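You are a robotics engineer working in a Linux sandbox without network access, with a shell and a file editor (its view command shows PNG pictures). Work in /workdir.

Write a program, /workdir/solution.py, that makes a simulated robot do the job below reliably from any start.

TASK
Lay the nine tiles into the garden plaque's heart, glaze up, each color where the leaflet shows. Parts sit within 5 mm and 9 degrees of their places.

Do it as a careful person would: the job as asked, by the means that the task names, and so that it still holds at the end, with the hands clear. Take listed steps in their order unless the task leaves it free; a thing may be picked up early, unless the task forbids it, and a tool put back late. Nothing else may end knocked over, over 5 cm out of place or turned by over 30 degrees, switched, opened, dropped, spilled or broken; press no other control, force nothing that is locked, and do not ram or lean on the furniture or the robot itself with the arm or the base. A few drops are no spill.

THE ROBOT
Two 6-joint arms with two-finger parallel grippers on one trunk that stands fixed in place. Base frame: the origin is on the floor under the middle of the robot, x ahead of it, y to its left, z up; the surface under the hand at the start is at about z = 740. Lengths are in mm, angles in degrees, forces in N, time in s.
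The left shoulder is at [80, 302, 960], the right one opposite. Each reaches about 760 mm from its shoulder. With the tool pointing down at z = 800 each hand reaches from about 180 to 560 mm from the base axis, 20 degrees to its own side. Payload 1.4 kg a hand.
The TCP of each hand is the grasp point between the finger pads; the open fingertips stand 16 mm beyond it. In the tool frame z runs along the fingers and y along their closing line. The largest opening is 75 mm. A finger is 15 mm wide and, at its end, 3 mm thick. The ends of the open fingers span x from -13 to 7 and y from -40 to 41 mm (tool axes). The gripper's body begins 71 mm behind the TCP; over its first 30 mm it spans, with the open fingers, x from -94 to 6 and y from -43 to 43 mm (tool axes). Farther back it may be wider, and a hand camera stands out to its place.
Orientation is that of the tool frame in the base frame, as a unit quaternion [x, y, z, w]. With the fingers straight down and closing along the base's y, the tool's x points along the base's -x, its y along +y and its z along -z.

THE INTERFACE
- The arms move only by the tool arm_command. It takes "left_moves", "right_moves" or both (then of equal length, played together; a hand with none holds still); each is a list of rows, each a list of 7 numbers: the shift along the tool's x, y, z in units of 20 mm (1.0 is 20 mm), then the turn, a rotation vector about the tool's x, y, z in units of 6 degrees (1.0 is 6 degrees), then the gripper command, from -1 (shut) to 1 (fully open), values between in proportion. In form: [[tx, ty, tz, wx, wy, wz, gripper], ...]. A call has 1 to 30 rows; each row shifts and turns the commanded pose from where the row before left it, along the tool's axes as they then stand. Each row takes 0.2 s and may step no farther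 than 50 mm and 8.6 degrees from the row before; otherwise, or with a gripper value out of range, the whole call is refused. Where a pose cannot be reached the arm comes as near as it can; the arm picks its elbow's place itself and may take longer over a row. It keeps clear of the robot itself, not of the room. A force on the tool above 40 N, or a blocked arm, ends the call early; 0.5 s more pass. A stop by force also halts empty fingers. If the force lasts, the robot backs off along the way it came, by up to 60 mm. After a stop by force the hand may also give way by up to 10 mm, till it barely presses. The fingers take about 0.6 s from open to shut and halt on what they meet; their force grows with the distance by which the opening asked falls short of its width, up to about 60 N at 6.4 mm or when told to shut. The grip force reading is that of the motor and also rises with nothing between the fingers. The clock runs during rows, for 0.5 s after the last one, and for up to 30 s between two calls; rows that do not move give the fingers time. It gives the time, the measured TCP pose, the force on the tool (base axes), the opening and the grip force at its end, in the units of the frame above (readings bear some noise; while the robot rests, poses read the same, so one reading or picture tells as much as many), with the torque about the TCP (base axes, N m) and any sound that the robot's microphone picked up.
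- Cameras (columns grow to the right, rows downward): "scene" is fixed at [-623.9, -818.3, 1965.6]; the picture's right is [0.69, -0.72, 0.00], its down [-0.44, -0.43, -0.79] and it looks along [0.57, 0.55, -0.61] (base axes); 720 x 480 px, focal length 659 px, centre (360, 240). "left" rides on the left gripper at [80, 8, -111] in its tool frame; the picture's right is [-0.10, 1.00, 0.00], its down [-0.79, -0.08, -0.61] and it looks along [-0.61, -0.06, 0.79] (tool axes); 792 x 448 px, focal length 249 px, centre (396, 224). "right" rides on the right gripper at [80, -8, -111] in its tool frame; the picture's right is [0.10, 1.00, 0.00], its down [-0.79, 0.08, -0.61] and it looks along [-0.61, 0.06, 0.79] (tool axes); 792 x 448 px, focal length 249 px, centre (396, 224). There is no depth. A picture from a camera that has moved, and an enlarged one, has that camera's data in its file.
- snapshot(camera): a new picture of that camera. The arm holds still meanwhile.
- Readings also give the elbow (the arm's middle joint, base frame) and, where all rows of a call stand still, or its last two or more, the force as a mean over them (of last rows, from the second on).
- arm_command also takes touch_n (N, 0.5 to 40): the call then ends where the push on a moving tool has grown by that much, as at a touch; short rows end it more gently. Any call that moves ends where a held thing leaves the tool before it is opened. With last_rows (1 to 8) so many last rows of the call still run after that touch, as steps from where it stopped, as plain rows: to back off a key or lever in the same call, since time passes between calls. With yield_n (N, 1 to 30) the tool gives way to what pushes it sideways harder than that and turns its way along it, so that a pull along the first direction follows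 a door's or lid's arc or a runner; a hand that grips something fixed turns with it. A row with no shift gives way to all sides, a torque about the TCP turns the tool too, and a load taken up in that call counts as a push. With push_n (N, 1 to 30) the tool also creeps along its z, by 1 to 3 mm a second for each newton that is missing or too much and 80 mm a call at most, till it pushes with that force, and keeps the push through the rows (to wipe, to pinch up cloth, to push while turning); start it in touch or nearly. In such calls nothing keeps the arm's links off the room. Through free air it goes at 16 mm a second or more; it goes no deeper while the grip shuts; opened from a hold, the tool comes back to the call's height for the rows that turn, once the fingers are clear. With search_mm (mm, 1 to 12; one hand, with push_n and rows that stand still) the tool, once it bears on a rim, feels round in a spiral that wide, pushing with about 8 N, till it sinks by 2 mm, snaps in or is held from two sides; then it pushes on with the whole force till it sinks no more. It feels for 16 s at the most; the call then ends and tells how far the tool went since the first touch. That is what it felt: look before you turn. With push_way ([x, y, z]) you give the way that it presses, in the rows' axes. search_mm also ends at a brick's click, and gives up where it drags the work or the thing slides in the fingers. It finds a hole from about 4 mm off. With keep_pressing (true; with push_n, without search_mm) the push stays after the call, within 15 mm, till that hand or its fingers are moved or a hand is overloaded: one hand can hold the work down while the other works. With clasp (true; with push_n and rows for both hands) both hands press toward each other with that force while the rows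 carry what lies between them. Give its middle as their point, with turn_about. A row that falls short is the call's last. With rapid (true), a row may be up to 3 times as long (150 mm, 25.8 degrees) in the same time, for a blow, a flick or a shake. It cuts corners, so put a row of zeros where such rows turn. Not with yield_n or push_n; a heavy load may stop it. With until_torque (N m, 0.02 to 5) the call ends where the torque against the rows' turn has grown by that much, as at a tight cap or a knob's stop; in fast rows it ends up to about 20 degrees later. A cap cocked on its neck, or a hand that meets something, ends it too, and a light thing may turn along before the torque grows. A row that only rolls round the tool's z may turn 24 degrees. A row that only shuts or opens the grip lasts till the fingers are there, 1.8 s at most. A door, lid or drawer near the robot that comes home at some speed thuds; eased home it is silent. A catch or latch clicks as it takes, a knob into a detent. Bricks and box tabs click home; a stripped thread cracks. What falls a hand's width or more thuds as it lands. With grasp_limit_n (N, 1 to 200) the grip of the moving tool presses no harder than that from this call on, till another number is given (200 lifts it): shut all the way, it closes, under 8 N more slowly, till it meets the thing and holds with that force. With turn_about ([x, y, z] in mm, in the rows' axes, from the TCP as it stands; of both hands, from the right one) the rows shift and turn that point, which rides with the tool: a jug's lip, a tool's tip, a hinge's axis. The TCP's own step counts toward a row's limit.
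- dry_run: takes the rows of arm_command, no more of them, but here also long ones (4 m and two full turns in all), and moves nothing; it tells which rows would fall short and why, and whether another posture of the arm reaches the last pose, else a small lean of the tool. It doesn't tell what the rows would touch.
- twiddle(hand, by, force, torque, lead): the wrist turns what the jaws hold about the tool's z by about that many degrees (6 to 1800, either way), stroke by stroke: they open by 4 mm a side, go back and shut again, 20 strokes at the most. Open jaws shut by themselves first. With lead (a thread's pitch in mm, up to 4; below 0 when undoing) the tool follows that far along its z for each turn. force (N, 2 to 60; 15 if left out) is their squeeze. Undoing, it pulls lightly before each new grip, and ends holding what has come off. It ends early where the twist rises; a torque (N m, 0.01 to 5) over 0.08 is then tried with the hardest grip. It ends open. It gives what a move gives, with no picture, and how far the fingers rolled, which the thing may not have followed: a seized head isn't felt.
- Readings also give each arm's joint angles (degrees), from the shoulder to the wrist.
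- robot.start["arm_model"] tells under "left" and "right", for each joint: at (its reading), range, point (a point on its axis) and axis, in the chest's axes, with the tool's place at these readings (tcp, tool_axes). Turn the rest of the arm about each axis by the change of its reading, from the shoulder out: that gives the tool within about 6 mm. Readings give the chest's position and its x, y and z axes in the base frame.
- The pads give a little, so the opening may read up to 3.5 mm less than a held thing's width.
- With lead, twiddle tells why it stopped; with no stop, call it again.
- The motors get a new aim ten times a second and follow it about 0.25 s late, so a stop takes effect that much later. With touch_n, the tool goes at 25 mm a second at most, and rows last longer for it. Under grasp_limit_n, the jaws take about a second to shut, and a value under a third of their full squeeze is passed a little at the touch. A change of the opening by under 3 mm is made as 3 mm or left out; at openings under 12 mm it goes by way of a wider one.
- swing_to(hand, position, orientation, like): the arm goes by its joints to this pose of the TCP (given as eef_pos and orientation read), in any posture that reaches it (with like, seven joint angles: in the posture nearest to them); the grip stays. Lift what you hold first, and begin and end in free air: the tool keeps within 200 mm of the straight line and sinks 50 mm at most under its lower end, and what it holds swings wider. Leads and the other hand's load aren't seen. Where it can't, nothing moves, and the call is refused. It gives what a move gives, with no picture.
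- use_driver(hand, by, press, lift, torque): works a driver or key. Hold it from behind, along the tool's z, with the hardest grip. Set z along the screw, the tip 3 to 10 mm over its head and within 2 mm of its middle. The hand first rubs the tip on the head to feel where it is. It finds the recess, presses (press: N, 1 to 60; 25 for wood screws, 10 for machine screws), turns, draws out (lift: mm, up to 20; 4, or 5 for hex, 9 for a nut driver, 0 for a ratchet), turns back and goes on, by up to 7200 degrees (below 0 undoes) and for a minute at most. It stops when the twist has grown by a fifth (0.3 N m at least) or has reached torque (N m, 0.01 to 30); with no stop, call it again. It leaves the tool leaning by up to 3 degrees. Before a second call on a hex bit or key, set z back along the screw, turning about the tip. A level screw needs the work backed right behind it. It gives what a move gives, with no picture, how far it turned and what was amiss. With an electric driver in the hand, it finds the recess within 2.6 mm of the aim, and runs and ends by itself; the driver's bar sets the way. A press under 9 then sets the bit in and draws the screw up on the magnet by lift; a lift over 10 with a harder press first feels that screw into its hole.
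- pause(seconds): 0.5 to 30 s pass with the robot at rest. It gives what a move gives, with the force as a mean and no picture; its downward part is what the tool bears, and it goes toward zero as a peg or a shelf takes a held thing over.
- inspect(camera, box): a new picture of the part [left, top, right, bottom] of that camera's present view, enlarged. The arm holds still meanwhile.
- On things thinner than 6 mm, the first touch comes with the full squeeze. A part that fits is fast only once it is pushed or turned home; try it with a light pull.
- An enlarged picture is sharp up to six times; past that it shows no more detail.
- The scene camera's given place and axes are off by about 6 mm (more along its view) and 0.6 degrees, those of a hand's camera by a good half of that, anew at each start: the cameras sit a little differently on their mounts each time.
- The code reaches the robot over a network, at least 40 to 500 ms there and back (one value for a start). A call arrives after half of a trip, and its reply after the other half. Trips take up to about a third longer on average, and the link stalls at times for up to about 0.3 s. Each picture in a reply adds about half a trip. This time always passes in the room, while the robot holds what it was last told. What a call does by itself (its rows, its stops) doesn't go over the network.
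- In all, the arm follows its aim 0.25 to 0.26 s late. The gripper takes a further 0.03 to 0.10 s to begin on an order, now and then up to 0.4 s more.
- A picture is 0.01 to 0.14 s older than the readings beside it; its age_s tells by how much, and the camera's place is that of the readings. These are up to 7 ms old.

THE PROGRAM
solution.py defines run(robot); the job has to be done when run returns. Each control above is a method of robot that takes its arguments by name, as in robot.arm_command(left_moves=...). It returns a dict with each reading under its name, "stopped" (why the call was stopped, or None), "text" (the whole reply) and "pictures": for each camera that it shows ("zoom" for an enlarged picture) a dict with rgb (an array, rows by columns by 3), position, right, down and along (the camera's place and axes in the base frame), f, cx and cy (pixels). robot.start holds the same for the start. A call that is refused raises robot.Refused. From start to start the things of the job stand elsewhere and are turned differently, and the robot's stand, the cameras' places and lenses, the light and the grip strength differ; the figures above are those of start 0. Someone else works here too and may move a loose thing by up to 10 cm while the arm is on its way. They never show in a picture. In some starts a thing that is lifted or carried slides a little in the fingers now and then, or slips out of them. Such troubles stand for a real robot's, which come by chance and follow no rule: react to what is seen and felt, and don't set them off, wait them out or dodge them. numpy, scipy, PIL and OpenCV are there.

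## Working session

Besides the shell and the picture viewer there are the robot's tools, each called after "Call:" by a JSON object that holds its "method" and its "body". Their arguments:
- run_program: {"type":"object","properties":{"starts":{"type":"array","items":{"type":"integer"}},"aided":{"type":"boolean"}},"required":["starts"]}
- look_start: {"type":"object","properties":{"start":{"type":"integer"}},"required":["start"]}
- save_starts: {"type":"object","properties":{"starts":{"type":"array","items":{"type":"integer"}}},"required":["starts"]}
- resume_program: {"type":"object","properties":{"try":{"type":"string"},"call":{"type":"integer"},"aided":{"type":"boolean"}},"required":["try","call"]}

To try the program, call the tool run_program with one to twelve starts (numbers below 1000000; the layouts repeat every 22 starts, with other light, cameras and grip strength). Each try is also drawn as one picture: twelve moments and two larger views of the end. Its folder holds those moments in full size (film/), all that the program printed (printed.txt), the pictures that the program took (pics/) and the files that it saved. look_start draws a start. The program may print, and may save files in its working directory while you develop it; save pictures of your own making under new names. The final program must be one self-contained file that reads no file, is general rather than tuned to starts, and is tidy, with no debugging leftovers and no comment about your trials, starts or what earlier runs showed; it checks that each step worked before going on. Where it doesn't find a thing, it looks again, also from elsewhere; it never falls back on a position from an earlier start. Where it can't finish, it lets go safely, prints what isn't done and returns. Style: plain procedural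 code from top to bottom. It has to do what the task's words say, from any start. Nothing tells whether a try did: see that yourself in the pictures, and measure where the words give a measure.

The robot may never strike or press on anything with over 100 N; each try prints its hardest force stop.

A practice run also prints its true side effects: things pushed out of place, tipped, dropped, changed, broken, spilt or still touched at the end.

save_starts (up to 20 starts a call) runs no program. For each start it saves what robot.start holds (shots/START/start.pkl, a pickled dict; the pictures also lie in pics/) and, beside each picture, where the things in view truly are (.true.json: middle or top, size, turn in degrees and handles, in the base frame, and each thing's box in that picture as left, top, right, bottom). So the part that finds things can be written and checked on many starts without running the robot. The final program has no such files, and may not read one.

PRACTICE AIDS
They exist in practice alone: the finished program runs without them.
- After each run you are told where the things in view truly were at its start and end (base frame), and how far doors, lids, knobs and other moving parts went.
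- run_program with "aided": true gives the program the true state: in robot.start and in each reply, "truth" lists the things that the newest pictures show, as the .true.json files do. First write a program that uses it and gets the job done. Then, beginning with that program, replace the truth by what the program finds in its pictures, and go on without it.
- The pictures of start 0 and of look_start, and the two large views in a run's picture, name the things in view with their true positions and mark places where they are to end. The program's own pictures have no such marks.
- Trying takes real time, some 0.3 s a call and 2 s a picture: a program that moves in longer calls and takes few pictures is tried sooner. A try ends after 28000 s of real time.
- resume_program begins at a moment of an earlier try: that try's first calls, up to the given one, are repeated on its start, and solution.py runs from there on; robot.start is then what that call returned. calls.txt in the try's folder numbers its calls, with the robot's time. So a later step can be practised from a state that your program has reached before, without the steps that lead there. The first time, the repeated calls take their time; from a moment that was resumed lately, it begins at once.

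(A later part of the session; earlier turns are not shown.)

```bash
cd /workdir; cat src/f_watch.py src/g_survey.py src/h_plan.py
```

```text
# ---------------------------------------------------------------- looking closely

def bodies_of(cell):
    return [cell.plaque, *cell.tiles]


def surroundings(tile, frame, margin):
    return apply(frame, prism(arc((0, 0), np.hypot(*tile.outline.T).max() + margin, 0, 315, 45), -THICK / 2, THICK / 2))


def follow_camera(arm, view):
    """Take the fitted camera's word for where the hand is."""
    arm.drift = arm.drift + between(tool_of(arm), view.camera @ inverse(arm.mount))


def flattened(frame, level):
    return pose((*frame[:2, 3], level + THICK / 2), (0, 0, bearing(frame[:3, 0])))


def on_plaque(cell, tile):
    return np.hypot(*(tile.pose - cell.plaque.pose)[:2, 3]) < RADIUS


def see_held(cell, arm, reach):
    """Find how the tile sits in the fingers, if that is within reach mm of how it sat."""
    view = look(cell, arm, surroundings(arm.held, tool_of(arm) @ arm.hold, 2 * reach))
    tile, tool = arm.held, tool_of(arm)
    known = tile.pose = tool @ arm.hold
    pad = apply(tool, PAD)
    frames = [known, shifted(known, -UP)] + search(view, tile, known, SLIGHT_TURN, reach)[:1]
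    for angles in (), (-6, 6, -14, 14):
        frames += [pose(pad, angle * tool[:3, 1]) @ pose(-pad) @ frame for angle in angles for frame in frames[::2]]
        score = best_fit(view, tile, frames, 3 * FREE, FIXED, [], narrowing(view, pad, reach / 2))
        if score > 0.85:
            break
    log('  held', tile.name, round(score, 2), between(known, tile.pose), 'lvl', tile.pose[2, :2] * 57.3, 'depth %.1f' % (THICK / 2 - apply(inverse(tile.pose) @ tool, CORNER)[2]))
    if score < SEEN:
        tile.pose = known
        raise Setback(f"the {tile.name} tile is not seen in the fingers")
    arm.hold = inverse(tool) @ tile.pose


def see_plaque(cell, arm):
    """Find where the hand is from the plaque's edges, and then how the laid tiles lie."""
    plaque, bodies = cell.plaque, bodies_of(cell)
    view = look(cell, arm, apply(plaque.pose, plaque.corners))
    windows = narrowing(view, plaque.pose[:3, 3], 8)
    score = best_camera(view, plaque, cameras_near(view, plaque), 3 * CALIBRATED, bodies, windows)
    log('  plaque', round(score, 2), between(tool_of(arm), view.camera @ inverse(arm.mount)), 'drift', arm.drift[:3])
    if score < SEEN:
        plaque.lost = True
        raise Setback("the plaque is not where it was seen")
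    follow_camera(arm, view)
    if arm.held:
        arm.held.pose = tool_of(arm) @ arm.hold
    for tile in cell.tiles:
        if tile.laid:
            known = tile.pose
            frames = [known] + search(view, tile, known, range(-3, 4, 3), 5)[:1]
            if best_fit(view, tile, frames, 2 * LEVEL, FIXED, bodies, narrowing(view, known[:3, 3], 2)) < SURE:
                tile.pose = known
            if np.abs(between(known, tile.pose)).max() > 1: log('    moved', tile.name, between(known, tile.pose)[[0, 1, 5]], 'place', between(place_of(cell, tile), turned_like(tile, tile.pose, plaque.pose))[[0, 1, 5]])


def ground(cell, tile, scale):
    """The heights under the tile's outline, scaled about its middle."""
    return heights_at(relief(cell, tile), apply(tile.pose, scale * outline_points(tile, 4)[0]))


def fit_flat(cell, view, tile, turns, reach, camera_spread):
    """Fit the tile lying flat on any level that is under it."""
    pixel, frames = project(view, tile.pose[None, :3, 3])[0][0], []
    for level in np.unique(np.quantile(ground(cell, tile, 0.85), (0.25, 0.75), method="nearest")):
        flat = flattened(tile.pose, level)
        flat[:3, 3] = at_level(view, pixel, flat[2, 3])
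        frames += [flat] + search(view, tile, flat, turns, reach)[:3]
    return best_fit(view, tile, frames, 6 * LEVEL, camera_spread, bodies_of(cell), narrowing(view, flat[:3, 3], 2.5))


def fit_propped(cell, view, tile, known, score):
    """Put a tilted fit in place of the flat one, whose score is given, if the picture clearly favours it."""
    flat = tile.pose
    frames = [flat, known] + [nudged(flat, np.r_[0, 0, rise, tilt * direction(angle)]) for angle in range(0, 360, 45)
                              for rise, tilt in ((3, 7), (7, 16), (10, 26)) if score < 0.9]
    tilted = best_fit(view, tile, frames, 3 * FREE, FIXED, bodies_of(cell), narrowing(view, flat[:3, 3], 3))
    raised = np.abs(apply(tile.pose - flat, tile.corners)[:, 2]).max()
    log('  propped? flat %.2f tilted %.2f raised %.1f' % (score, tilted, raised), between(flat, tile.pose))
    if tilted > score + 0.05 and raised > 3.5:
        return tilted
    tile.pose = flat
    return score


def locate(cell, arm, tile, turns, reach):
    """Look closely for a tile within reach mm of its pose and bring that up to date; gives how sure it is."""
    near = on_plaque(cell, tile)
    if near:
        see_plaque(cell, arm)
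    view, known, tile.laid = look(cell, arm, surroundings(tile, tile.pose, reach)), tile.pose, False
    score = fit_flat(cell, view, tile, turns, reach, FIXED if near else CALIBRATED)
    if ground(cell, tile, 1.1).max() > TABLE:
        score = fit_propped(cell, view, tile, known, score)
    if turns == ANY_TURN:
        score *= colour_match(view, tile)
    log('  locate', tile.name, round(score, 2), between(known, tile.pose), 'cam', between(tool_of(arm) @ arm.mount, view.camera)[:3], 'place', between(cell.plaque.pose @ tile.place, turned_like(tile, tile.pose, cell.plaque.pose))[[0, 1, 2, 5]] if near else '')
    if score < SEEN:
        tile.pose = known
        return score
    follow_camera(arm, view)
    tile.pose = turned_like(tile, tile.pose, known)
    tile.laid = np.abs(apply(tile.pose, at_height(tile.outline, -THICK / 2))[:, 2] - TABLE - FLOOR).max() < 1
    return score


# ---------------------------------------------------------------- finding the tiles

SURVEY = ((450, 200, 930, 35, 8), (420, 420, 930, -15, 10), (300, 350, 950, 0, 0), (330, 60, 950, -40, 0))


def survey(cell, arm):
    """Take pictures of the arm's half of the table."""
    s = SIDE[arm.hand]
    for x, y, z, heading, lean in SURVEY:
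        fly(cell, arm, tool_pose((x, s * y, z), s * heading, lean))
        view = look(cell, arm)
        cell.survey.append((arm, arm.q, view))


def survey_views(cell):
    """The views taken since the last call, with their cameras where the calibration now puts them."""
    for arm, q, view in cell.survey:
        view.camera = nudged(tool_at(arm, q), -arm.drift) @ arm.mount
    views, cell.survey = [view for _, _, view in cell.survey], []
    return views


def apparent_size(view, tile, spot):
    ray = (spot - view.camera)[:3, 3]
    distance = np.linalg.norm(ray)
    return 1.8 * tile.radius * view.f / distance * np.sqrt(abs(ray[2]) / distance)


def spot_tile(tile, views):
    """Set the tile's pose from whichever of the views shows it best; unless that is beyond doubt it counts as lost."""
    spots = [(merit * min(1, apparent_size(view, tile, spot) / 35) ** 2, spot, view)
             for view in views for merit, spot in likely_spots(view, tile, 2)]
    best = (0.4, None)
    for _, spot, view in sorted(spots, key=lambda item: -item[0])[:10]:
        camera = view.camera
        score = best_fit(view, tile, search(view, tile, spot, ANY_TURN, 22)[:3], 20 * LEVEL, CALIBRATED, [], (5, 3, 2))
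        score *= colour_match(view, tile) * min(1, apparent_size(view, tile, spot) / 25) ** 0.5
        best, view.camera = max(best, (score, tile.pose), key=lambda item: item[0]), camera
        if score > 0.92:
            break
    log('spotted', tile.name, round(best[0], 2), best[1] is not None and (best[1][:2, 3], round(bearing(best[1][:3, 0]))))
    tile.lost, tile.pose = best[0] < 0.88, best[1]


def look_down(cell, point, turn=0):
    """Bring the handier arm's camera over the point, turned so much from the way that the arm reaches out."""
    arm = min(cell.arms, key=lambda arm: np.linalg.norm(shoulder(arm.hand) - point) - 100 * (not arm.parked))
    offset = point - shoulder(arm.hand)
    lean = np.clip((np.hypot(*offset[:2]) - 330) / 9, 12, 40)
    fly(cell, arm, viewpoint(np.r_[point[:2], TABLE], 270, bearing(offset) + turn, lean))
    return arm


def regain_plaque(cell):
    """Look from several sides for the plaque, which someone may have moved with all that lies in it."""
    plaque = cell.plaque
    riders = [tile for tile in cell.tiles if tile.pose is not None and on_plaque(cell, tile)]
    for turn in 0, 35, -35:
        view = look(cell, look_down(cell, plaque.pose[:3, 3], turn))
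        score, found = find_plaque(view, plaque, [tile for tile in riders if tile.laid])
        log('  REGAINED', round(score, 2), between(plaque.pose, found))
        if score > SURE and np.linalg.norm((found - plaque.pose)[:2, 3]) < 220:
            for tile in riders:
                tile.pose = found @ inverse(plaque.pose) @ tile.pose
            plaque.pose, plaque.lost = found, False
            return
    raise Setback("the plaque is nowhere to be seen")


def look_for(cell, arm, tile):
    """Look closely at where the tile was last known, and at all patches of its colour that are in view."""
    known, view, best = tile.pose, look(cell, arm), (SURE - 0.08, None, False)
    for spot in [spot for _, spot in likely_spots(view, tile, 3)] + [known]:
        tile.pose = spot
        best = max(best, (locate(cell, arm, tile, ANY_TURN, 25), tile.pose, tile.laid), key=lambda item: item[0])
        if best[0] > 0.88:
            break
    tile.lost, tile.laid = best[1] is None, best[2]
    tile.pose = known if tile.lost else best[1]
    chart(cell, [view])


def find_again(cell, tile):
    """Look for a lost tile about where it was last known, from several sides, and all over the table."""
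    for turn in 0, 35, -35, 0:
        if tile.pose is None or turn < 0:
            for arm in sorted(cell.arms, key=lambda arm: arm.parked):
                survey(cell, arm)
            known = tile.pose
            spot_tile(tile, survey_views(cell))
            tile.pose = known if tile.pose is None else tile.pose
        if tile.pose is not None:
            look_for(cell, look_down(cell, tile.pose[:3, 3], turn), tile)
        if not tile.lost:
            return
    raise Setback(f"the {tile.name} tile is nowhere to be seen")


# ---------------------------------------------------------------- planning

SPARE = 20.0
RELEASE = RIM + 4.0 - FLOOR
LEANS = (0, 8, 15, 21, 27, 32, 37, 42, 46, 50, 53)


def place_of(cell, tile):
    return cell.plaque.pose @ tile.place


def hand_points(width):
    """Points all over the underside of the fingers, the gripper's body and the camera, in the tool frame."""
    behind, backs, thicks = (-15.6, -6, 12, 35, 62), (-4, -14, -31, -52, -92), (2.7, 4.5, 8, 18, 32)
    points = [(x, s * (width / 2 + y), -z) for z in np.r_[np.arange(-15.6, 20, 2.4), 27, 35, 48, 62]
              for x in np.linspace(np.interp(z, behind, backs), 6.5, 4)
              for y in (0, np.interp(z, behind, thicks)) for s in (1, -1)]
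    points += [(x, y, z) for z, half in ((-70, 45), (-100, 48)) for x in range(-92, 9, 20)
               for y in np.linspace(-half, half, 5)]
    points += [(84 + x, y, -116 + z) for x, z in ((13, 0), (9, 9), (0, 13), (-30, -10)) for y in (-19, 0, 19)]
    return np.array(points, float)


SHUT = hand_points(0)


def true_grips(tile):
    """Ways to pinch the tile squarely near its middle, by two flat sides if it can be."""
    grips = []
    for heading in np.arange(0, 360, 7.5):
        along, across = direction(heading), direction(heading + 90)
        s, t = tile.outline @ along[:2], tile.outline @ across[:2]
        sides = s[t < t.min() + 0.2], s[t > t.max() - 0.2]
        low, high = max(side.min() for side in sides), min(side.max() for side in sides)
        at = np.clip(0, low + 12, high - 12) if high - low > 24 else (low + high) / 2
        flats = sum(side.min() < at - 5 and side.max() > at + 5 for side in sides)
        if low < high + 1.5 and abs(at) < 13 and np.ptp(t) + SPARE < OPEN:
            grips.append(Record(heading=heading, point=at * along + (t.min() + t.max()) / 2 * across, depth=7.0,
                                width=np.ptp(t), opening=np.ptp(t) + SPARE, rough=False, cost=2 - flats + abs(at) / 8))
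    return grips


def rough_grips(tile):
    """Pinches that meet the tile's sides aslant or off its middle; friction holds it well enough to fetch it."""
    points, normals = outline_points(tile, 0.5)
    grips = []
    for heading in np.arange(0, 360, 7.5):
        along, across = direction(heading), direction(heading + 90)
        s, t = points @ along, points @ across
        for at in np.arange(max(-21, s.min() + 5), min(13, s.max() - 5), 3.0):
            touched = [np.argmax(np.where(np.abs(s - at) < 4, side * t, -np.inf)) for side in (1, -1)]
            slants = np.degrees(np.arcsin(normals[touched] @ along)) * (np.abs(s[touched] - at) > 3.4)
            middle = t[touched].mean()
            span = 2 * np.abs(t[np.abs(s - at) < 14] - middle).max()
            if max(*np.abs(slants), abs(slants.sum())) < 33 and span < OPEN - 9:
                grips.append(Record(heading=heading, point=at * along + middle * across, depth=9.5,
                                    width=np.ptp(t[touched]), opening=min(OPEN, span + SPARE), rough=True,
                                    cost=4 + np.abs(slants).sum() / 12 + abs(at) / 7 + max(0, span - 55) / 4))
    return grips


def grip_pose(grip, lean):
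    """The tool in the tile's frame, with the fingers' lowest corner at the grip's depth below the glaze."""
    tool = tool_pose((0, 0, 0), grip.heading, lean)
    return shifted(tool, np.r_[(grip.point - apply(tool, PAD))[:2], THICK / 2 - grip.depth - apply(tool, CORNER)[2]])


def awkwardness(way, frame, heights):
    """The cost of holding a tile this way while it lies in the frame; infinite if the hand cannot get there."""
    tool = frame @ way.tool
    return way.cost + strain(way.arm, tool) if clearance(heights, apply(tool, way.hand)) > 2 else np.inf


def ways_to_hold(cell, grips, frame, heights):
    """The ways that an arm can hold a tile that lies in the frame, with their costs, cheapest first."""
    found = []
    for grip in grips:
        hand = hand_points(grip.opening)
        for lean in LEANS:
            tool = grip_pose(grip, lean)
            for arm in cell.arms:
                way = Record(arm=arm, grip=grip, lean=lean, tool=tool, hand=hand, cost=grip.cost + (lean / 30) ** 2)
                found.append((awkwardness(way, frame, heights), way))
    return sorted((item for item in found if item[0] < np.inf), key=lambda item: item[0])


def varied(ways, count):
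    """The first few of the ways, no two with the same arm and heading."""
    kinds = {}
    for _, way in ways:
        kinds.setdefault((way.arm.hand, way.grip.heading), way)
    return list(kinds.values())[:count]


def free_stops(heights):
    """Poses on the table, handy for the arms, with room to put a tile down and take it again."""
    room = cv2.distanceTransform(np.uint8(heights <= TABLE), cv2.DIST_L2, 3)
    spots = [np.array([x, y]) for x in range(275, 560, 25) for y in range(-500, 501, 25)]
    chosen = []
    for spot in sorted(spots, key=lambda spot: np.hypot(spot[0] - 380, 0.6 * spot[1])):
        if room[tuple(spot - MAP_CORNER)] > 75 and all(np.hypot(*(spot - other)) > 90 for other in chosen):
            chosen.append(spot)
    return [pose((*spot, TABLE + THICK / 2), (0, 0, turn)) for spot in chosen[:8] for turn in range(0, 360, 15)]


def plan_move(cell, tile):
    """The next move for the tile: a way to take it, and a stop on the table if that way cannot lay it."""
    heights, grips = obstacles(cell, tile), true_grips(tile)
    lays = ways_to_hold(cell, grips, shifted(place_of(cell, tile), (RELEASE + 4) * UP), heights)
    takes = ways_to_hold(cell, grips, tile.pose, heights)
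    options = [(laying + taking / 2, take, None) for taking, take in takes for laying, lay in lays
               if lay.arm is take.arm and lay.lean == take.lean
               and (lay.grip.heading - take.grip.heading) % 360 in tile.turns]
    if not takes or takes[0][0] > 8:
        takes = sorted(takes + ways_to_hold(cell, rough_grips(tile), tile.pose, heights), key=lambda item: item[0])
    if takes and lays:
        for stop in free_stops(heights):
            onward = min(15, *(awkwardness(way, stop, heights) for way in varied(lays, 3)))
            options += [(2.5 + onward + (awkwardness(way, tile.pose, heights) + awkwardness(way, stop, heights)) / 3,
                         way, stop) for way in varied(takes, 5)]
    cost, way, stop = min(options, key=lambda option: option[0], default=(np.inf, None, None))
    return (way, stop) if cost < np.inf else (None, None)


def gap(a, b):
    """How far two convex outlines are apart; below zero, how deep they overlap."""
    return max(((q[None] - p[:, None]) * normals_of(p)[:, None]).sum(2).min(1).max() for p, q in ((a, b), (b, a)))


def wall_gap(cell, tile, frame):
    """How far the tile, in this frame, keeps from the wall of the heart."""
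    outline = apply(inverse(cell.plaque.pose) @ frame, at_height(tile.outline, -THICK / 2))[:, :2]
    return min(cv2.pointPolygonTest(np.float32(cell.plaque.outline), point, True) for point in outline.tolist())


def seats(cell, tile):
    """Two frames near the tile's place: one well clear of the laid tiles, and one where it falls in best."""
    laid = [apply(other.pose, at_height(other.outline, 0))[:, :2]
            for other in cell.tiles if other.laid and other is not tile]

    def moved(shift):
        return shifted(place_of(cell, tile), np.r_[shift, 0])

    def from_tiles(shift):
        return min([9] + [gap(apply(moved(shift), at_height(tile.outline, 0))[:, :2], other) for other in laid])

    def coming_down(shift):
        return max(0, 4.5 - from_tiles(shift)) ** 2 + 0.03 * shift @ shift

    def falling_in(shift):
        return (max(0, 2.2 - wall_gap(cell, tile, moved(shift))) ** 2 + 0.2 * max(0, 1.2 - from_tiles(shift)) ** 2
                + 0.05 * shift @ shift)

    start = dict(initial_simplex=[(0, 0), (1, 0), (0, 1)], xatol=0.05)
    shifts = [minimize(cost, np.zeros(2), method="Nelder-Mead", options=start).x for cost in (coming_down, falling_in)]
    log('  entry', shifts[0], 'seat', shifts[1], 'wall %.1f tiles %.1f' % (wall_gap(cell, tile, moved(shifts[1])), from_tiles(shifts[1])))
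    return [moved(shift) for shift in shifts]


def pushes(tile, target):
    """Pushes square to the tile's sides that take it toward the target, with the share of the way that each leaves."""
    weights, spread = np.array([1, 1, 0.55]), 0.9 * tile.radius
    miss = between(turned_like(tile, tile.pose, target), target)[[0, 1, 5]] * weights
    points, normals = outline_points(tile, 7)
    for point, normal in zip(apply(tile.pose, points), normals @ tile.pose[:3, :3].T):
        along = direction(bearing(-normal))
        lever = np.cross(UP, point - tile.pose[:3, 3])[:2] / spread
        force = np.linalg.solve(np.eye(2) + np.outer(lever, lever), along[:2])
        motion = np.r_[force, np.degrees(lever @ force / spread)] * weights
        length = np.clip(miss @ motion / (motion @ motion), 0, 20)
        left = np.linalg.norm(miss - length * motion) / np.linalg.norm(miss)
        if left < 0.87:
            yield left, point, along, length


def touching(attitude, point, along, depth):
    """The tool so turned, placed for the shut fingers to meet this point of a glaze's edge and reach so far below it."""
    points = apply(attitude, SHUT[SHUT[:, 2] > -20])
    bottom = points[:, 2].min()
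    low = points[points[:, 2] < bottom + depth - 1.5]
    front = low[low @ along > (low @ along).max() - 1.5]
    contact = front.mean(0) + ((front - front.mean(0)) @ along).max() * along
    return shifted(attitude, point - (*contact[:2], bottom + depth))


def plan_push(cell, tile, target):
    """The best push toward the target that the side of the shut fingers has room for, or None."""
    heights, options = obstacles(cell, tile), []
    for left, point, along, length in pushes(tile, target):
        for slant in (-120, -105, -90, -75, -60, 60, 75, 90, 105, 120):
            for lean in LEANS[:-2]:
                touch = touching(tool_pose((0, 0, 0), bearing(along) + slant, lean), point, along, 9)
                ends = [shifted(touch, way * along) for way in (-6, length)]
                lack = max(0, 3.5 - min(clearance(heights, apply(end, SHUT)) for end in ends))
                start, end = (shifted(end, lack * UP) for end in ends)
                for arm in cell.arms if lack < 4.6 else ():
                    cost = 8 * left + lack / 3 + abs(abs(slant) - 90) / 30 + (lean / 40) ** 2
                    options.append(Record(cost=cost + strain(arm, start) / 2 + strain(arm, end) / 2, arm=arm,
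                                          tip=inverse(tile.pose) @ start @ FINGERTIP, stroke=(end - start)[:3, 3]))
    return min((push for push in options if push.cost < np.inf), key=lambda push: push.cost, default=None)


def out_of_easy_reach(cell, tile):
    if on_plaque(cell, tile) or min(np.hypot(*(tile.pose[:3, 3] - shoulder(hand))[:2]) for hand in SIDE) < 560:
        return False
    return all(cost > 4.5 for cost, _ in ways_to_hold(cell, true_grips(tile), tile.pose, obstacles(cell, tile)))


def strokes(tile, heights, azimuth):
    """Points behind the tile from which it can be drawn in along the azimuth, with their normals, strokes and gains."""
    points, normals = outline_points(tile, 6)
    for point, normal in zip(apply(tile.pose, points), normals @ tile.pose[:3, :3].T):
        aslant = (bearing(normal) - azimuth + 180) % 360 - 180
        along = -direction(bearing(normal) - np.clip(aslant, -15, 15))
        lever = abs(np.cross(point - tile.pose[:3, 3], along)[2]) / tile.radius
        free = [way for way in range(20, 71, 10) if clearance(heights, apply(tile.pose, points) + way * along) > 5]
        if abs(aslant) < 85 and lever < 0.8 and 20 in free:
            yield point, normal, max(free) * along, -max(free) * along @ direction(azimuth) * (1 - lever)


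def plan_pull(cell, tile):
    """The best stroke that draws a far tile toward an arm, with the shut fingers hooked behind it, or None."""
    heights, solid, options = obstacles(cell, tile), relief(cell), []
    for arm in cell.arms:
        azimuth = bearing(tile.pose[:3, 3] - shoulder(arm.hand))
        for (point, normal, stroke, gain), lean, roll, depth in product(
                strokes(tile, heights, azimuth), (36, 42, 48, 51, 54, 57, 60), range(-90, 91, 30), (9, 5.5)):
            touch = touching(tool_pose((0, 0, 0), azimuth, lean) @ pose(turn=(0, 0, roll)), point, -normal, depth)
            start = shifted(touch, -depth / 3 * direction(bearing(stroke)))
            cost = strain(arm, start) / 2 + (lean / 45) ** 6 + abs(roll) / 90 - gain / 8 - depth
            if cost < np.inf and clearance(solid, apply(start, SHUT)) > -3 and all(
                    clearance(heights, apply(start, SHUT) + share * stroke) > 3 for share in (0, 0.3, 0.6, 1)):
                options.append(Record(cost=cost, arm=arm, tip=inverse(tile.pose) @ start @ FINGERTIP, stroke=stroke, lean=lean, roll=roll, depth=depth, gain=gain))
    return min(options, key=lambda pull: pull.cost, default=None)
```

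```bash
cd /workdir; cat src/i_work.py src/j_main.py; cat dev/st1.py; cat dev/load.py
```

```text
# ---------------------------------------------------------------- handling the tiles

SQUEEZE = 45.0
HOVER = 30.0
CARRY = 52.0
EMPTY = 12.0


def come_down(cell, arm, goal, hold):
    """Line up a frame that rides on the tool above the goal and lower it there."""
    trim(cell, arm, goal, hold, 1.5, np.inf)
    hoist(cell, arm, goal, hold)
    log('  down', between(tool_of(arm) @ hold, goal), 'lead', arm.aim - arm.q)


def confirm(cell, arm, tile, reach):
    """Make sure that the tile still lies within reach mm of its pose."""
    known = tile.pose
    tile.lost = locate(cell, arm, tile, SLIGHT_TURN, 1.6 * reach) < SEEN
    if tile.lost or np.abs(between(known, tile.pose)).max() > reach:
        raise Setback(f"the {tile.name} tile is not where it was seen")


def reach_down(cell, arm, tile, tip, opening):
    """Bring the fingertips, so far open, to a frame given in the tile's own, watching the tile on the way."""
    tool = tile.pose @ tip @ inverse(FINGERTIP)
    fly(cell, arm, shifted(tool, (SAFE - tool[2, 3]) * UP), opening)
    confirm(cell, arm, tile, 15)
    travel(cell, arm, shifted(tile.pose @ tip @ inverse(FINGERTIP), HOVER * UP))
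    confirm(cell, arm, tile, 8)
    come_down(cell, arm, tile.pose @ tip, FINGERTIP)
    if tool[2, 2] < -np.cos(np.radians(44)):
        confirm(cell, arm, tile, 6)
    trim(cell, arm, tile.pose @ tip, FINGERTIP, 1.5, 1.2)
    miss = between(tool_of(arm) @ FINGERTIP, tile.pose @ tip)
    log('  at rest', miss, 'lead', arm.aim - arm.q)
    if np.abs(miss[:3]).max() > (2.5 if opening else 4):
        raise Setback(f"the fingers did not come to rest at the {tile.name} tile")


def let_go(cell, arm):
    """Open the fingers a little and draw them straight up."""
    set_fingers(cell, arm, arm.width + 14)
    arm.held = None
    rise(cell, arm, SAFE)


def lift(cell, arm):
    bottom = apply(tool_of(arm) @ arm.hold, arm.held.corners)[:, 2].min()
    rise(cell, arm, tool_of(arm)[2, 3] + TABLE + CARRY - bottom)
    if arm.width < EMPTY:
        raise Setback(f"the {arm.held.name} tile slipped out of the fingers")


def take(cell, tile, way):
    """Pinch the tile by the top of its sides and lift it."""
    arm, grip = way.arm, way.grip
    reach_down(cell, arm, tile, way.tool @ FINGERTIP, grip.opening)
    set_fingers(cell, arm, 0, grasp_limit_n=SQUEEZE)
    log('  closed', arm.width, round(grip.width, 1), DEV.reply[arm.hand + '_grasp_force'], between(tool_of(arm) @ FINGERTIP, tile.pose @ way.tool @ FINGERTIP))
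    shallow = (tool_of(arm) @ FINGERTIP - tile.pose @ way.tool @ FINGERTIP)[2, 3] > 3
    if shallow or not (EMPTY if grip.rough else grip.width - 5) < arm.width < grip.width + 3 + 5 * grip.rough:
        tile.lost = True
        let_go(cell, arm)
        raise Setback(f"the fingers did not close on the {tile.name} tile")
    arm.held, arm.hold, tile.laid, tile.nudges = tile, inverse(tool_of(arm)) @ tile.pose, False, 0
    arm.hold[1, 3] -= apply(arm.hold, grip.point)[1]
    lift(cell, arm)


def release(cell, arm, frame, turns):
    """Let go of the tile, which should come to lie in the frame, and see how it does lie."""
    tile = arm.held
    tile.pose, tile.lost = frame, True
    let_go(cell, arm)
    tile.lost = locate(cell, arm, tile, turns, 15) < SEEN


def set_down(cell, arm, stop):
    """Put the held tile down on the table."""
    arm.drift = np.zeros(6)
    travel(cell, arm, shifted(stop, CARRY * UP) @ inverse(arm.hold))
    hoist(cell, arm, shifted(stop, -3 * UP), arm.hold)
    log('  set down', between(tool_of(arm) @ arm.hold, stop))
    release(cell, arm, flattened(tool_of(arm) @ arm.hold, TABLE), ANY_TURN)


def as_held(arm, turn=0):
    """The way that the arm holds its tile, taken as turned so much, and as the fingers are once it is let go."""
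    return Record(arm=arm, tool=inverse(arm.hold @ pose(turn=(0, 0, turn))), hand=hand_points(arm.width + 10), cost=0)


def hover_over_place(cell, arm):
    """Carry the held tile over its place, level, and see how it and the plaque lie."""
    tile = arm.held
    for _ in range(4):
        place, heights = place_of(cell, tile), obstacles(cell, tile)
        cost, turn = min((awkwardness(as_held(arm, turn), shifted(place, (RELEASE + 8) * UP), heights), turn)
                         for turn in tile.turns)
        if cost == np.inf:
            break
        above, arm.hold = shifted(place, (RELEASE + HOVER + 5) * UP), arm.hold @ pose(turn=(0, 0, turn))
        travel(cell, arm, above @ inverse(arm.hold))
        see_held(cell, arm, 6)
        see_plaque(cell, arm)
        if np.abs(between(tile.pose, above)[3:]).max() < 3:
            return
    raise Setback(f"the {tile.name} tile does not come level over its place")


def lower_into_place(cell, arm):
    """Lower the held tile beside its neighbours and move it over its place; tells whether it came to rest there."""
    tile, way = arm.held, as_held(arm)
    entry, seat = seats(cell, tile)
    height = max(RELEASE, 2.5 - clearance(obstacles(cell, tile), apply(seat @ way.tool, way.hand)))
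    entry, seat = shifted(entry, height * UP), shifted(seat, height * UP)
    come_down(cell, arm, entry, arm.hold)
    trim(cell, arm, entry, arm.hold, 2.5, 1.5)
    for count in range(8):
        see_held(cell, arm, 3)
        see_plaque(cell, arm)
        miss = between(tile.pose, seat)
        log('  miss', miss, 'lead', arm.aim - arm.q, 'height %.1f' % height)
        if np.hypot(*miss[3:5]) > 5.5:
            break
        fits = wall_gap(cell, tile, tile.pose) > min(1.1, wall_gap(cell, tile, seat) - 0.5)
        log('   gap %.1f' % wall_gap(cell, tile, tile.pose))
        if fits and max(np.hypot(*miss[:2]), 0.75 * abs(miss[5])) < 1 + 0.2 * count and miss[2] > -3.5:
            return True
        if miss[2] < -3:
            trim(cell, arm, entry, arm.hold, 1.5, 1.5)
        trim(cell, arm, seat, arm.hold, 0.7, 1.5)
    return False


def lay(cell, arm):
    """Lay the held tile in its place."""
    tile, arm.drift = arm.held, np.zeros(6)
    for _ in range(2):
        hover_over_place(cell, arm)
        if lower_into_place(cell, arm):
            release(cell, arm, flattened(tile.pose, TABLE + FLOOR), SLIGHT_TURN)
            return
        lift(cell, arm)
    raise Setback(f"the {tile.name} tile did not come to rest over its place")


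def nudge(cell, tile, push):
    """Push the tile a little way with the side of the shut fingers."""
    arm = push.arm
    tile.nudges += 1
    reach_down(cell, arm, tile, push.tip, 0)
    for share in np.linspace(0, 1, int(np.linalg.norm(push.stroke) / 5) + 2)[1:]:
        goal = shifted(tile.pose @ push.tip, share * push.stroke)
        trim(cell, arm, goal, FINGERTIP, 0.6 if share == 1 else 2, 2, rounds=5)
        log('  pushed', between(tool_of(arm) @ FINGERTIP, goal)[:3], 'lead', arm.aim - arm.q)
    trim(cell, arm, shifted(goal, -4 * direction(bearing(push.stroke))), FINGERTIP, 2, np.inf, rounds=3)
    tile.lost = True
    rise(cell, arm, SAFE)
    tile.lost = locate(cell, arm, tile, range(-30, 31, 5), 15) < SEEN


def draw_nearer(cell, tile, pull):
    """Hook the shut fingers behind a far tile and draw it over the table toward the arm."""
    arm = pull.arm
    tile.pulls += 1
    reach_down(cell, arm, tile, pull.tip, 0)
    for share in np.linspace(0, 1, int(np.linalg.norm(pull.stroke) / 15) + 2)[1:]:
        goal = shifted(tile.pose @ pull.tip, share * pull.stroke)
        hoist(cell, arm, goal, FINGERTIP)
        log('  pulled', between(tool_of(arm) @ FINGERTIP, goal)[:3], 'lead', arm.aim - arm.q, DEV.reply[arm.hand + '_ft_force'])
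        trim(cell, arm, goal, FINGERTIP, 8, 2.5, rounds=2)
    tile.pose, tile.lost = shifted(tile.pose, 0.7 * pull.stroke), True
    rise(cell, arm, SAFE)
    tile.lost = locate(cell, arm, tile, ANY_TURN, 35) < SURE


def clear_hand(cell, arm):
    """After a setback, put down what the hand still holds, and raise it."""
    take_readings(arm, cell.robot.pause(seconds=0.6))
    for _ in range(3):
        with suppress(Setback):
            if arm.held and arm.width > EMPTY:
                lift(cell, arm)
                way, heights = as_held(arm), obstacles(cell, arm.held)
                stops = [stop for stop in free_stops(heights) if awkwardness(way, shifted(stop, 9 * UP), heights) < np.inf]
                here = flattened(tool_of(arm) @ arm.hold, TABLE + FLOOR + THICK)
                set_down(cell, arm, min(stops, key=lambda stop: strain(arm, stop @ way.tool)
                                        + np.linalg.norm(between(here, stop)) / 100, default=here))
    if arm.held:
        arm.held.pose, arm.held.lost = flattened(tool_of(arm) @ arm.hold, TABLE), True
        let_go(cell, arm)
    rise(cell, arm, SAFE)


# ---------------------------------------------------------------- the job

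def get_bearings(cell):
    """Calibrate both arms on the plaque, find the tiles and chart the table."""
    for _ in range(3):
        for arm in cell.arms:
            arm.sightings = []
        for arm in cell.arms:
            calibrate(cell, arm)
            survey(cell, arm)
        log('cal', [(len(arm.sightings), arm.zero, arm.stand) for arm in cell.arms], 'worst', adjust(cell), cell.plaque.pose[:3, 3], bearing(cell.plaque.pose[:3, 0]))
        if adjust(cell) < 12:
            views = survey_views(cell)
            for tile in cell.tiles:
                spot_tile(tile, views)
            chart(cell, views)
            return
        cell.survey.clear()
    raise Setback("the sightings of the plaque do not agree")


def misfit(cell, tile):
    """How far the tile is from its place, as a share of the 5 mm and 9 degrees that are allowed."""
    if tile.lost:
        return np.inf
    miss = between(turned_like(tile, tile.pose, cell.plaque.pose), place_of(cell, tile))
    return max((np.hypot(*miss[:2]) + abs(miss[5]) / 8) / 5, abs(miss[5]) / 9)


def in_place(cell, tile):
    return tile.laid and misfit(cell, tile) < (0.8 if tile.nudges < 3 else 0.92)


def advance(cell, tile):
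    """Take one step that brings the tile nearer to its place; tells whether there was one."""
    if cell.plaque.lost or tile.lost:
        tile.steps += 1
        if cell.plaque.lost:
            regain_plaque(cell)
        else:
            find_again(cell, tile)
        return True
    pull = plan_pull(cell, tile) if tile.pulls < 5 and out_of_easy_reach(cell, tile) else None
    if pull:
        log('PLAN', tile.name, 'pull d %d' % np.hypot(*(tile.pose[:3, 3] - shoulder(pull.arm.hand))[:2]), pull.lean, pull.roll, pull.depth, round(pull.gain))
        draw_nearer(cell, tile, pull)
        return True
    near = misfit(cell, tile) < 3.5
    push = plan_push(cell, tile, seats(cell, tile)[1]) if near else None
    way, stop = (None, None) if push and tile.nudges < 3 else plan_move(cell, tile)
    log('PLAN', tile.name, way and (way.arm.hand, way.grip.heading, way.lean, 'rough' * way.grip.rough, 'direct' if stop is None else (stop[:2, 3], round(bearing(stop[:3, 0])))), push and ('push', push.arm.hand, round(push.cost, 1), push.stroke[:2], 'z %.1f' % (tile.pose @ push.tip)[2, 3], 'lean %.0f' % np.degrees(np.arccos(-push.tip[2, 2]))))
    tile.steps += bool(way or push)
    if way:
        take(cell, tile, way)
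        if stop is None:
            lay(cell, way.arm)
        else:
            set_down(cell, way.arm, stop)
    elif push:
        nudge(cell, tile, push)
    return bool(way or push)


def attempt(cell, step, *arguments):
    """Run a step; after a setback, clear the hands. Gives the step's result, or True if it is worth another try."""
    try:
        return step(cell, *arguments)
    except (Setback, cell.robot.Refused) as setback:
        log('SETBACK', setback)
        for arm in sorted(cell.arms, key=lambda arm: arm.parked):
            with suppress(Setback, cell.robot.Refused):
                clear_hand(cell, arm)
        return True


def inspect_mosaic(cell):
    """Look the laid tiles over from above."""
    if cell.plaque.lost:
        regain_plaque(cell)
    arm = look_down(cell, cell.plaque.pose[:3, 3])
    for tile in cell.tiles:
        if tile.laid:
            tile.lost = locate(cell, arm, tile, SLIGHT_TURN, 8) < SEEN


def lay_mosaic(cell):
    """Always work on the first tile in the leaflet's order that is not in its place and for which there is a way."""
    for tile in cell.tiles:
        if tile.lost:
            attempt(cell, find_again, tile)
    for _ in range(4):
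        while any(attempt(cell, advance, tile) for tile in cell.tiles if not in_place(cell, tile) and tile.steps < 14):
            pass
        attempt(cell, inspect_mosaic)
        if all(in_place(cell, tile) for tile in cell.tiles):
            return


def run(robot):
    cell = Record(robot=robot, arms=[make_arm(robot, hand) for hand in SIDE], plaque=make_plaque(), survey=[],
                  tiles=[make_tile(name) for name in PATTERN], charted=np.zeros(np.array(MAP_SHAPE) // 4, bool))
    log('begin', begin(cell))
    try:
        get_bearings(cell)
        lay_mosaic(cell)
    except (Setback, robot.Refused) as setback:
        print(f"Stopped: {setback}.")
    for arm in sorted(cell.arms, key=lambda arm: arm.parked):
        attempt(cell, park, arm)
    missing = [tile.name for tile in cell.tiles if not (tile.laid and misfit(cell, tile) < 1)]
    print(f"Not done: these tiles are not in their places: {', '.join(missing)}." if missing
          else "All nine tiles lie in their places.")
import re,glob,sys,numpy as np
np.set_printoptions(precision=1,suppress=True,linewidth=150)
num=lambda s:np.array([float(x) for x in re.findall(r'-?\d+\.?\d*',s)])
rows={}
for d in sum([sorted(glob.glob('/workdir/runs/%s_start*'%a)) for a in sys.argv[1:]],[]):
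    L=[l for l in open(d+'/log.txt') if ' look ' not in l and 'MARK' not in l]
    last=None;n=0
    for l in L:
        if 'PLAN' in l: plan=l;last=None;n=0
        if ' held ' in l: held=l
        if ' miss ' in l: last=l;n+=1
        if 'SETBACK' in l: last=None
        if ' locate ' in l and last:
            b=re.findall(r'\[([^\]]*)\]',l);name=l.split()[2];sh=num(b[0]);pl=num(b[2]) if len(b)>2 else None
            lean=re.search(r'\), (\d+), ',plan).group(1)
            rows.setdefault(name,[]).append((np.hypot(*sh[:2]),'%s l%s n%d sh %s place %s d%s'%(d[-8:].strip('_'),lean,n,sh[[0,1,2,5]],pl,held.split()[-1]),n))
            last=None
for k,v in rows.items():
    print(k,'shift',np.array([x[0] for x in v]),'rounds',[x[2] for x in v])
    for x in v:
        if x[0]>2: print('    ',x[1])
import glob,pickle,json,time,sys,os
for _f in sorted(glob.glob('/workdir/src/[a-w]_*.py')): exec(compile(open(_f).read(),_f,'exec'),globals())
np.set_printoptions(precision=2,suppress=True,linewidth=190)
def camera_of(p):
    out = np.eye(4)
    out[:3] = np.c_[p["right"], p["down"], p["along"], p["position"]]
    out[:3, :3] = Rotation.from_matrix(out[:3, :3]).as_matrix()
    return out
def draw(view, bodies, name=None, scale=2, others=None):
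    im = cv2.resize(view.image.astype(np.uint8), None, fx=scale, fy=scale, interpolation=cv2.INTER_CUBIC)
    bodies=[b for b in bodies if b.pose is not None]
    for body in bodies:
        rows = visible_edges(view, body, [b for b in (others or bodies) if b.name!='fingers'])
        if not len(rows): continue
        _, pixels, normal, _ = edge_geometry(view, body.pose, rows)
        offset, weight = find_edges(view, pixels, normal, 3)
        for u, o, w in zip(pixels, offset, weight):
            cv2.circle(im, tuple(((u + .5) * scale).astype(int)), 1, (0, 255, 0) if abs(o) < 1.2 and w > .3 else (255, 0, 0), -1)
    if name: save(im,name)
    return im
def save(im,name): cv2.imwrite('/workdir/tmp/' + name + '.png', np.ascontiguousarray(im[..., ::-1]))
def sheet(ims,cols,name):
    ims=list(ims);ims+=[ims[0]*0]*(-len(ims)%cols)
    save(np.vstack([np.hstack(ims[i:i+cols]) for i in range(0,len(ims),cols)]),name)
def truth(s):
    T={}
    for c in('scene','left','right'):
        for t in json.load(open(f'/workdir/shots/{s%22}/pics/000_{c}.true.json'))['things']: T[t['name'].split()[0] if 'tile' in t['name'] else t['name']]=t
    return T
def load_run(d):
    R=pickle.load(open(glob.glob(f'/workdir/runs/{d}/log.pkl')[0],'rb'));R['arms']={a['hand']:Record(**a) for a in R['arms']}
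    for a in R['arms'].values(): a.drift=np.zeros(6)
    return R
def view_of(R,i,final=True):
    e=R['looks'][i];arm=R['arms'][e['hand']]
    cam=tool_at(arm,e['q'])@arm.mount if final else e['camera']
    return make_view(dict(rgb=cv2.imdecode(e['png'],1)[...,::-1] if e.get('jpg') else cv2.imdecode(e['png'],1),f=e['f'],cx=e['centre'][0]+.5,cy=e['centre'][1]+.5),cam,cam@inverse(arm.mount if final else e['mount']),e['width'])

def log(*a): print(*a)
def scene_at(R,i,after=True):
    """view, plaque, tiles as fitted after look i"""
    v=view_of(R,i,False);e=R['looks'][i]
    if after: v.camera=e['fitted']
    P=(R['looks'][i+1]['poses'] if i+1<len(R['looks']) else R['poses']) if after else e['poses']
    B=[make_plaque()]+[make_tile(n) for n in PATTERN]
    for b in B: b.pose=P[b.name]; b.laid=b.name in e['laid']
    if e['held'] and after:
        n=R['looks'][min(i+1,len(R['looks'])-1)]
        for b in B:
            if b.name==e['held']: b.pose=v.camera@inverse(e['mount'])@(n['hold'] if n['hand']==e['hand'] else e['hold'])
    return v,B
def show(run,ids,cols=2,marks=True):
    R=load_run(run);ims=[]
    for i in ids:
        v,B=scene_at(R,i);im=draw(v,B if marks else [],scale=1)
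        im=np.ascontiguousarray(cv2.resize(im,(792,448))[::-1,::-1]);cv2.putText(im,str(i),(5,25),0,.8,(255,255,0),2);ims.append(im)
    sheet(ims,cols,'a')
def moves(run,t0,t1):
    R=load_run(run)
    for m in R['moves']:
        if t0<=m['t']<=t1:
            a=R['arms'][m['hand']];a.drift=np.zeros(6)
            print('%.1f %-18s n%2d'%(m['t'],m['by'][:18],m['n']),'z %.1f aimz %.1f'%(tool_at(a,m['q'])[2,3],tool_at(a,m['aim'])[2,3]),'dq',m['q']-m['q0'],'lead',m['aim']-m['q'],'F',np.array(m['force']))
    print(m['q'])

def nominal_mount(hand):
    s = SIDE[hand]
    along, right = (v / np.linalg.norm(v) for v in (np.array([-80, -8 * s, 104]), np.array([-0.1 * s, 1, 0])))
    frame = pose((80, 8 * s, -111))
    frame[:3, :3] = np.c_[right, np.cross(along, right), along]
    return frame
```

```bash
cd /workdir/dev; python3 st1.py 025 028 029; ls ../runs/029_start0 ../runs/029_start0/film | head -40; cat x10.py
```

```text
blue shift [1.3 0.3 0.2 0.5 0.5 0.5 0.8 0.2 0.4 0.3 0.5 0.7] rounds [1, 3, 3, 3, 3, 6, 3, 3, 4, 5, 3, 3]
teal shift [0.6 1.  0.3 0.3 0.2 0.8 0.6 0.6 0.2 5.3 0.2 1.1] rounds [4, 3, 2, 1, 3, 3, 3, 3, 2, 4, 2, 2]
     9_start3 l21 n4 sh [ 2.7  4.6 -0.  -0.3] place [ 4.   3.1 -0.  -0.6] d8.4
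white shift [0.2 0.4 0.3 1.6 0.2 0.7 0.2 1.2 3.7 0.3 0.5 0.6] rounds [2, 2, 6, 5, 9, 4, 3, 2, 3, 4, 2, 2]
     start17 l21 n3 sh [-2.7 -2.5 -0.  -0.5] place [-1.6 -0.9 -0.  -0.2] d7.3
red shift [0.2 0.7 1.9 0.9 1.1 1.3 0.4 0.9 1.5 3.7 0.8 1.1] rounds [4, 2, 4, 2, 6, 3, 3, 3, 3, 3, 3, 3]
     9_start3 l42 n3 sh [ 3.3 -1.7  0.  -1.1] place [ 2.5 -2.3  0.  -1. ] d13.7
pink shift [1.8 0.6 2.3 0.5 3.1 1.6 2.1 0.7 0.8 2.8 1.2 0.8] rounds [2, 2, 2, 4, 2, 7, 3, 3, 4, 4, 2, 3]
     start12 l37 n2 sh [-2.3  0.2  0.   0.2] place [-2.6 -0.2  0.  -0.3] d8.3
     5_start3 l46 n2 sh [-0.2 -3.1 -0.  -1.3] place [-0.6 -3.  -0.  -1.2] d6.1
     9_start0 l32 n3 sh [-1.7  1.2 -0.  -0.5] place [-2.5  0.5 -0.  -0.6] d6.8
     9_start3 l42 n4 sh [-2.6 -1.1  0.  -2.2] place [-3.2 -1.4  0.  -1.9] d8.3
purple shift [3.3 0.4 0.9 1.3 2.2 1.6 1.1 2.8 0.7 0.8 2.6] rounds [2, 2, 2, 10, 11, 2, 2, 1, 2, 3, 2]
     5_start0 l27 n2 sh [-2.8  1.7  0.   0.2] place [-1.3  2.5  0.  -0.2] d5.5
     5_start3 l0 n11 sh [-2.2  0.5 -0.  -0.9] place [-1.9  1.3 -0.  -0.4] d4.6
     start17 l15 n1 sh [-2.7  0.7  0.  -0.2] place [-1.9  0.7  0.   0.2] d5.1
     9_start9 l42 n2 sh [-2.4  0.8 -0.  -0.1] place [-1.4  0.7 -0.  -0. ] d8.8
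yellow shift [1.8 0.1 0.5 0.4 2.9 4.1 0.5 2.2 0.6 1.8 3. ] rounds [1, 4, 3, 2, 3, 3, 3, 4, 3, 4, 3]
     5_start5 l32 n3 sh [-2.6  1.3  0.   3.5] place [-3.4  1.9  0.   3.4] d7.5
     9_start0 l32 n3 sh [-2.8  3.1  0.   1.9] place [-2.   6.4  0.   0.3] d5.3
     start17 l21 n4 sh [-2.1  0.3  0.  -0.5] place [-2.4  1.8  0.   0.7] d6.7
     9_start9 l0 n3 sh [-2.8 -1.1 -0.  -0.7] place [-2.9 -0.7 -0.  -0.7] d6.4
orange shift [1.8 0.5 3.1 1.4 1.  2.3 3.1 2.4 1.4 0.8] rounds [5, 10, 2, 2, 3, 3, 2, 3, 3, 3]
     start12 l42 n2 sh [-2.1  2.3  0.  -0.2] place [-2.2  2.   0.  -0.5] d7.9
     start13 l0 n3 sh [-2.3  0.1  0.  -0.1] place [-2.9 -0.1  0.  -0.3] d7.9
     start17 l32 n2 sh [-1.5 -2.7 -0.  -0.8] place [-1.8 -3.3 -0.  -0.6] d8.1
     9_start3 l37 n3 sh [-1.6 -1.9  0.   0. ] place [-3.3 -1.1  0.   0.1] d7.7
green shift [1.3 1.9 1.  1.5 2.1 2.1 2.3 3.9 0.8 1.6 0.4] rounds [4, 3, 2, 4, 1, 1, 3, 4, 4, 2, 4]
     5_start5 l21 n1 sh [-2.   0.5  0.   0.4] place [-1.4  0.6  0.   0.3] d5.0
     9_start0 l21 n1 sh [-1.8  1.1 -0.   0.5] place [-2.   2.  -0.   0.5] d7.0
     start13 l8 n3 sh [-2.1  0.8  0.   2.1] place [-1.4  1.2  0.   2.1] d7.4
     start17 l42 n4 sh [-2.1  3.3  0.   0.2] place [-2.   3.4  0.   0.2] d6.9
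../runs/029_start0:
calls.txt
film
film.png
log.pkl
log.txt
pics
printed.txt
solution.py

../runs/029_start0/film:
00_0s.png
01_38s.png
02_98s.png
03_153s.png
04_265s.png
05_373s.png
06_577s.png
07_795s.png
08_981s.png
09_1151s.png
10_1420s.png
11_1642s.png
def try_drag(cell, tile, variant, width):
    heights, ways = relief(cell, tile, 6), []
    middle = apply(tile.pose, THICK / 2 * UP)
    nearest = min(cell.arms, key=lambda arm: np.linalg.norm(shoulder(arm.hand) - middle))
    inward = bearing(shoulder(nearest.hand) - middle)
    for turn in range(-60, 61, 15):
        for length in (40, 60):
            step = length * direction(inward + turn)
            swept = np.vstack([surroundings(tile, shifted(tile.pose, t * step), 2) for t in np.linspace(0.3, 1, 8)])
            if clearance(heights, swept + UP) > 0:
                for pull in (0, 0.2, 0.4):
                    touch = middle + pull * tile.radius * direction(inward + turn)
                    for way in fingertip_ways(cell, touch, touch + step, heights, lambda arm: [inward + 180] * (arm is nearest), range(12, 53, 4)):
                        ways.append((way.cost + 4 * pull - length * np.cos(np.radians(turn)) / 20, way, step, pull))
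    if not ways: log('no ways'); return
    _, way, step, pull = min(ways, key=lambda item: item[0])
    arm, planned, tip = way.arm, tile.pose, pose(CORNER)
    log('DRAG', tile.name, variant, width, 'lean %.0f' % np.degrees(np.arccos(-way.start[2, 2])), 'r %.0f' % np.hypot(*(middle - shoulder(arm.hand))[:2]), 'pull', pull, step)
    arm.grip = 1.0
    approach(cell, arm, tile, way.start)
    start = shifted(way.start, (tile.pose - planned)[:3, 3]); p0 = tile.pose
    def rep(w): log('  ', w, 'tip', between(start @ tip, tool_of(arm) @ tip), 'lead', (arm.aim - arm.q).round(1), DEV.reply[arm.hand + '_ft_force'])
    arm.grip = width / 37.5 - 1
    travel(cell, arm, shifted(start, HOVER * UP))
    come_down(cell, arm, shifted(start, 5 * UP) @ tip, tip)
    trim(cell, arm, shifted(start, 5 * UP) @ tip, tip, 1.5, 3)
    rep('above'); look(cell, arm, surroundings(tile, tile.pose, 30))
    if variant == 'push':
        tool = tool_of(arm); down = (-tool[2, :3]).tolist()
        r = cell.robot.arm_command(**{arm.hand + '_moves': [[0, 0, 0, 0, 0, 0, arm.grip]] * 10}, push_n=3, push_way=down); take_readings(arm, r)
        rep('pressed'); look(cell, arm, surroundings(tile, tile.pose, 30))
        s = (tool[:3, :3].T @ step / 20 / 14).tolist()
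        r = cell.robot.arm_command(**{arm.hand + '_moves': [[*s, 0, 0, 0, arm.grip]] * 14}, push_n=3, push_way=down); take_readings(arm, r)
        rep('dragged'); look(cell, arm, surroundings(tile, shifted(tile.pose, step), 30))
        arm.aim = arm.q
    else:
        N = variant
        stiff = np.array([1400, 1400, 1400, 175, 175, 175.])
        def load(q, F): return np.degrees(jacobian(arm, q, tip)[:3].T @ F) / stiff
        q0 = arm.q; here = tool_of(arm)
        q1 = joints_at(arm, shifted(here, (start[2, 3] - here[2, 3]) * UP))
        press = q1 + sag(arm) + load(q1, -N * UP) + (0, 0.95, 0, 0, 0, 0)
        send(cell, arm, [within_limits(arm.aim + (press - arm.aim) * t) for t in eased(5)])
        rep('pressed'); look(cell, arm, surroundings(tile, tile.pose, 30))
        here = tool_of(arm); F = N * (0.6 * step / np.linalg.norm(step) - UP)
        qs = [joints_at(arm, shifted(here, t * step)) for t in eased(14)]
        fr = np.sign(qs[-1] - qs[0]) * (0.3, 0.5, 0.9, 0.35, 0, 0)
        send(cell, arm, [within_limits(q + sag(arm) + load(q, F) + fr) for q in qs])
        rep('dragged'); look(cell, arm, surroundings(tile, shifted(tile.pose, step), 30))
    rise(cell, arm, SAFE)
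    find_again(cell, tile)
    log('RESULT', between(p0, tile.pose)[[0, 1, 5]], 'of', step)
def run(robot):
    cell = new_cell(robot)
    try:
        for arm in cell.arms:
            calibrate(cell, arm); survey(cell, arm)
        log('spotted', np.array(spot_tiles(cell)))
        far = sorted(cell.tiles, key=lambda t: -min(np.linalg.norm(shoulder(h) - t.pose[:3, 3]) for h in SIDE))
        k = 0
        for tile in far[:2]:
            for variant, width in (('push', 0), (4, 0), (4, 12), ('push', 12))[::1 - 2 * k]:
                try:
                    try_drag(cell, tile, variant, width)
                except Setback as e:
                    log('SETBACK', e); tile.lost = True; find_again(cell, tile)
            k = 1
    except Exception:
        log(traceback.format_exc()); print('EXC')
    dump(cell)
```

```bash
cd /workdir; ls runs/029_start3/; ls runs/029* -d; cat runs/029_start3/printed.txt | tail -5
```

```text
calls.txt
film
film.png
log.pkl
log.txt
pics
printed.txt
solution.py
runs/029_start0
runs/029_start13
runs/029_start17
runs/029_start3
runs/029_start5
runs/029_start9
All nine tiles lie in their places.
```

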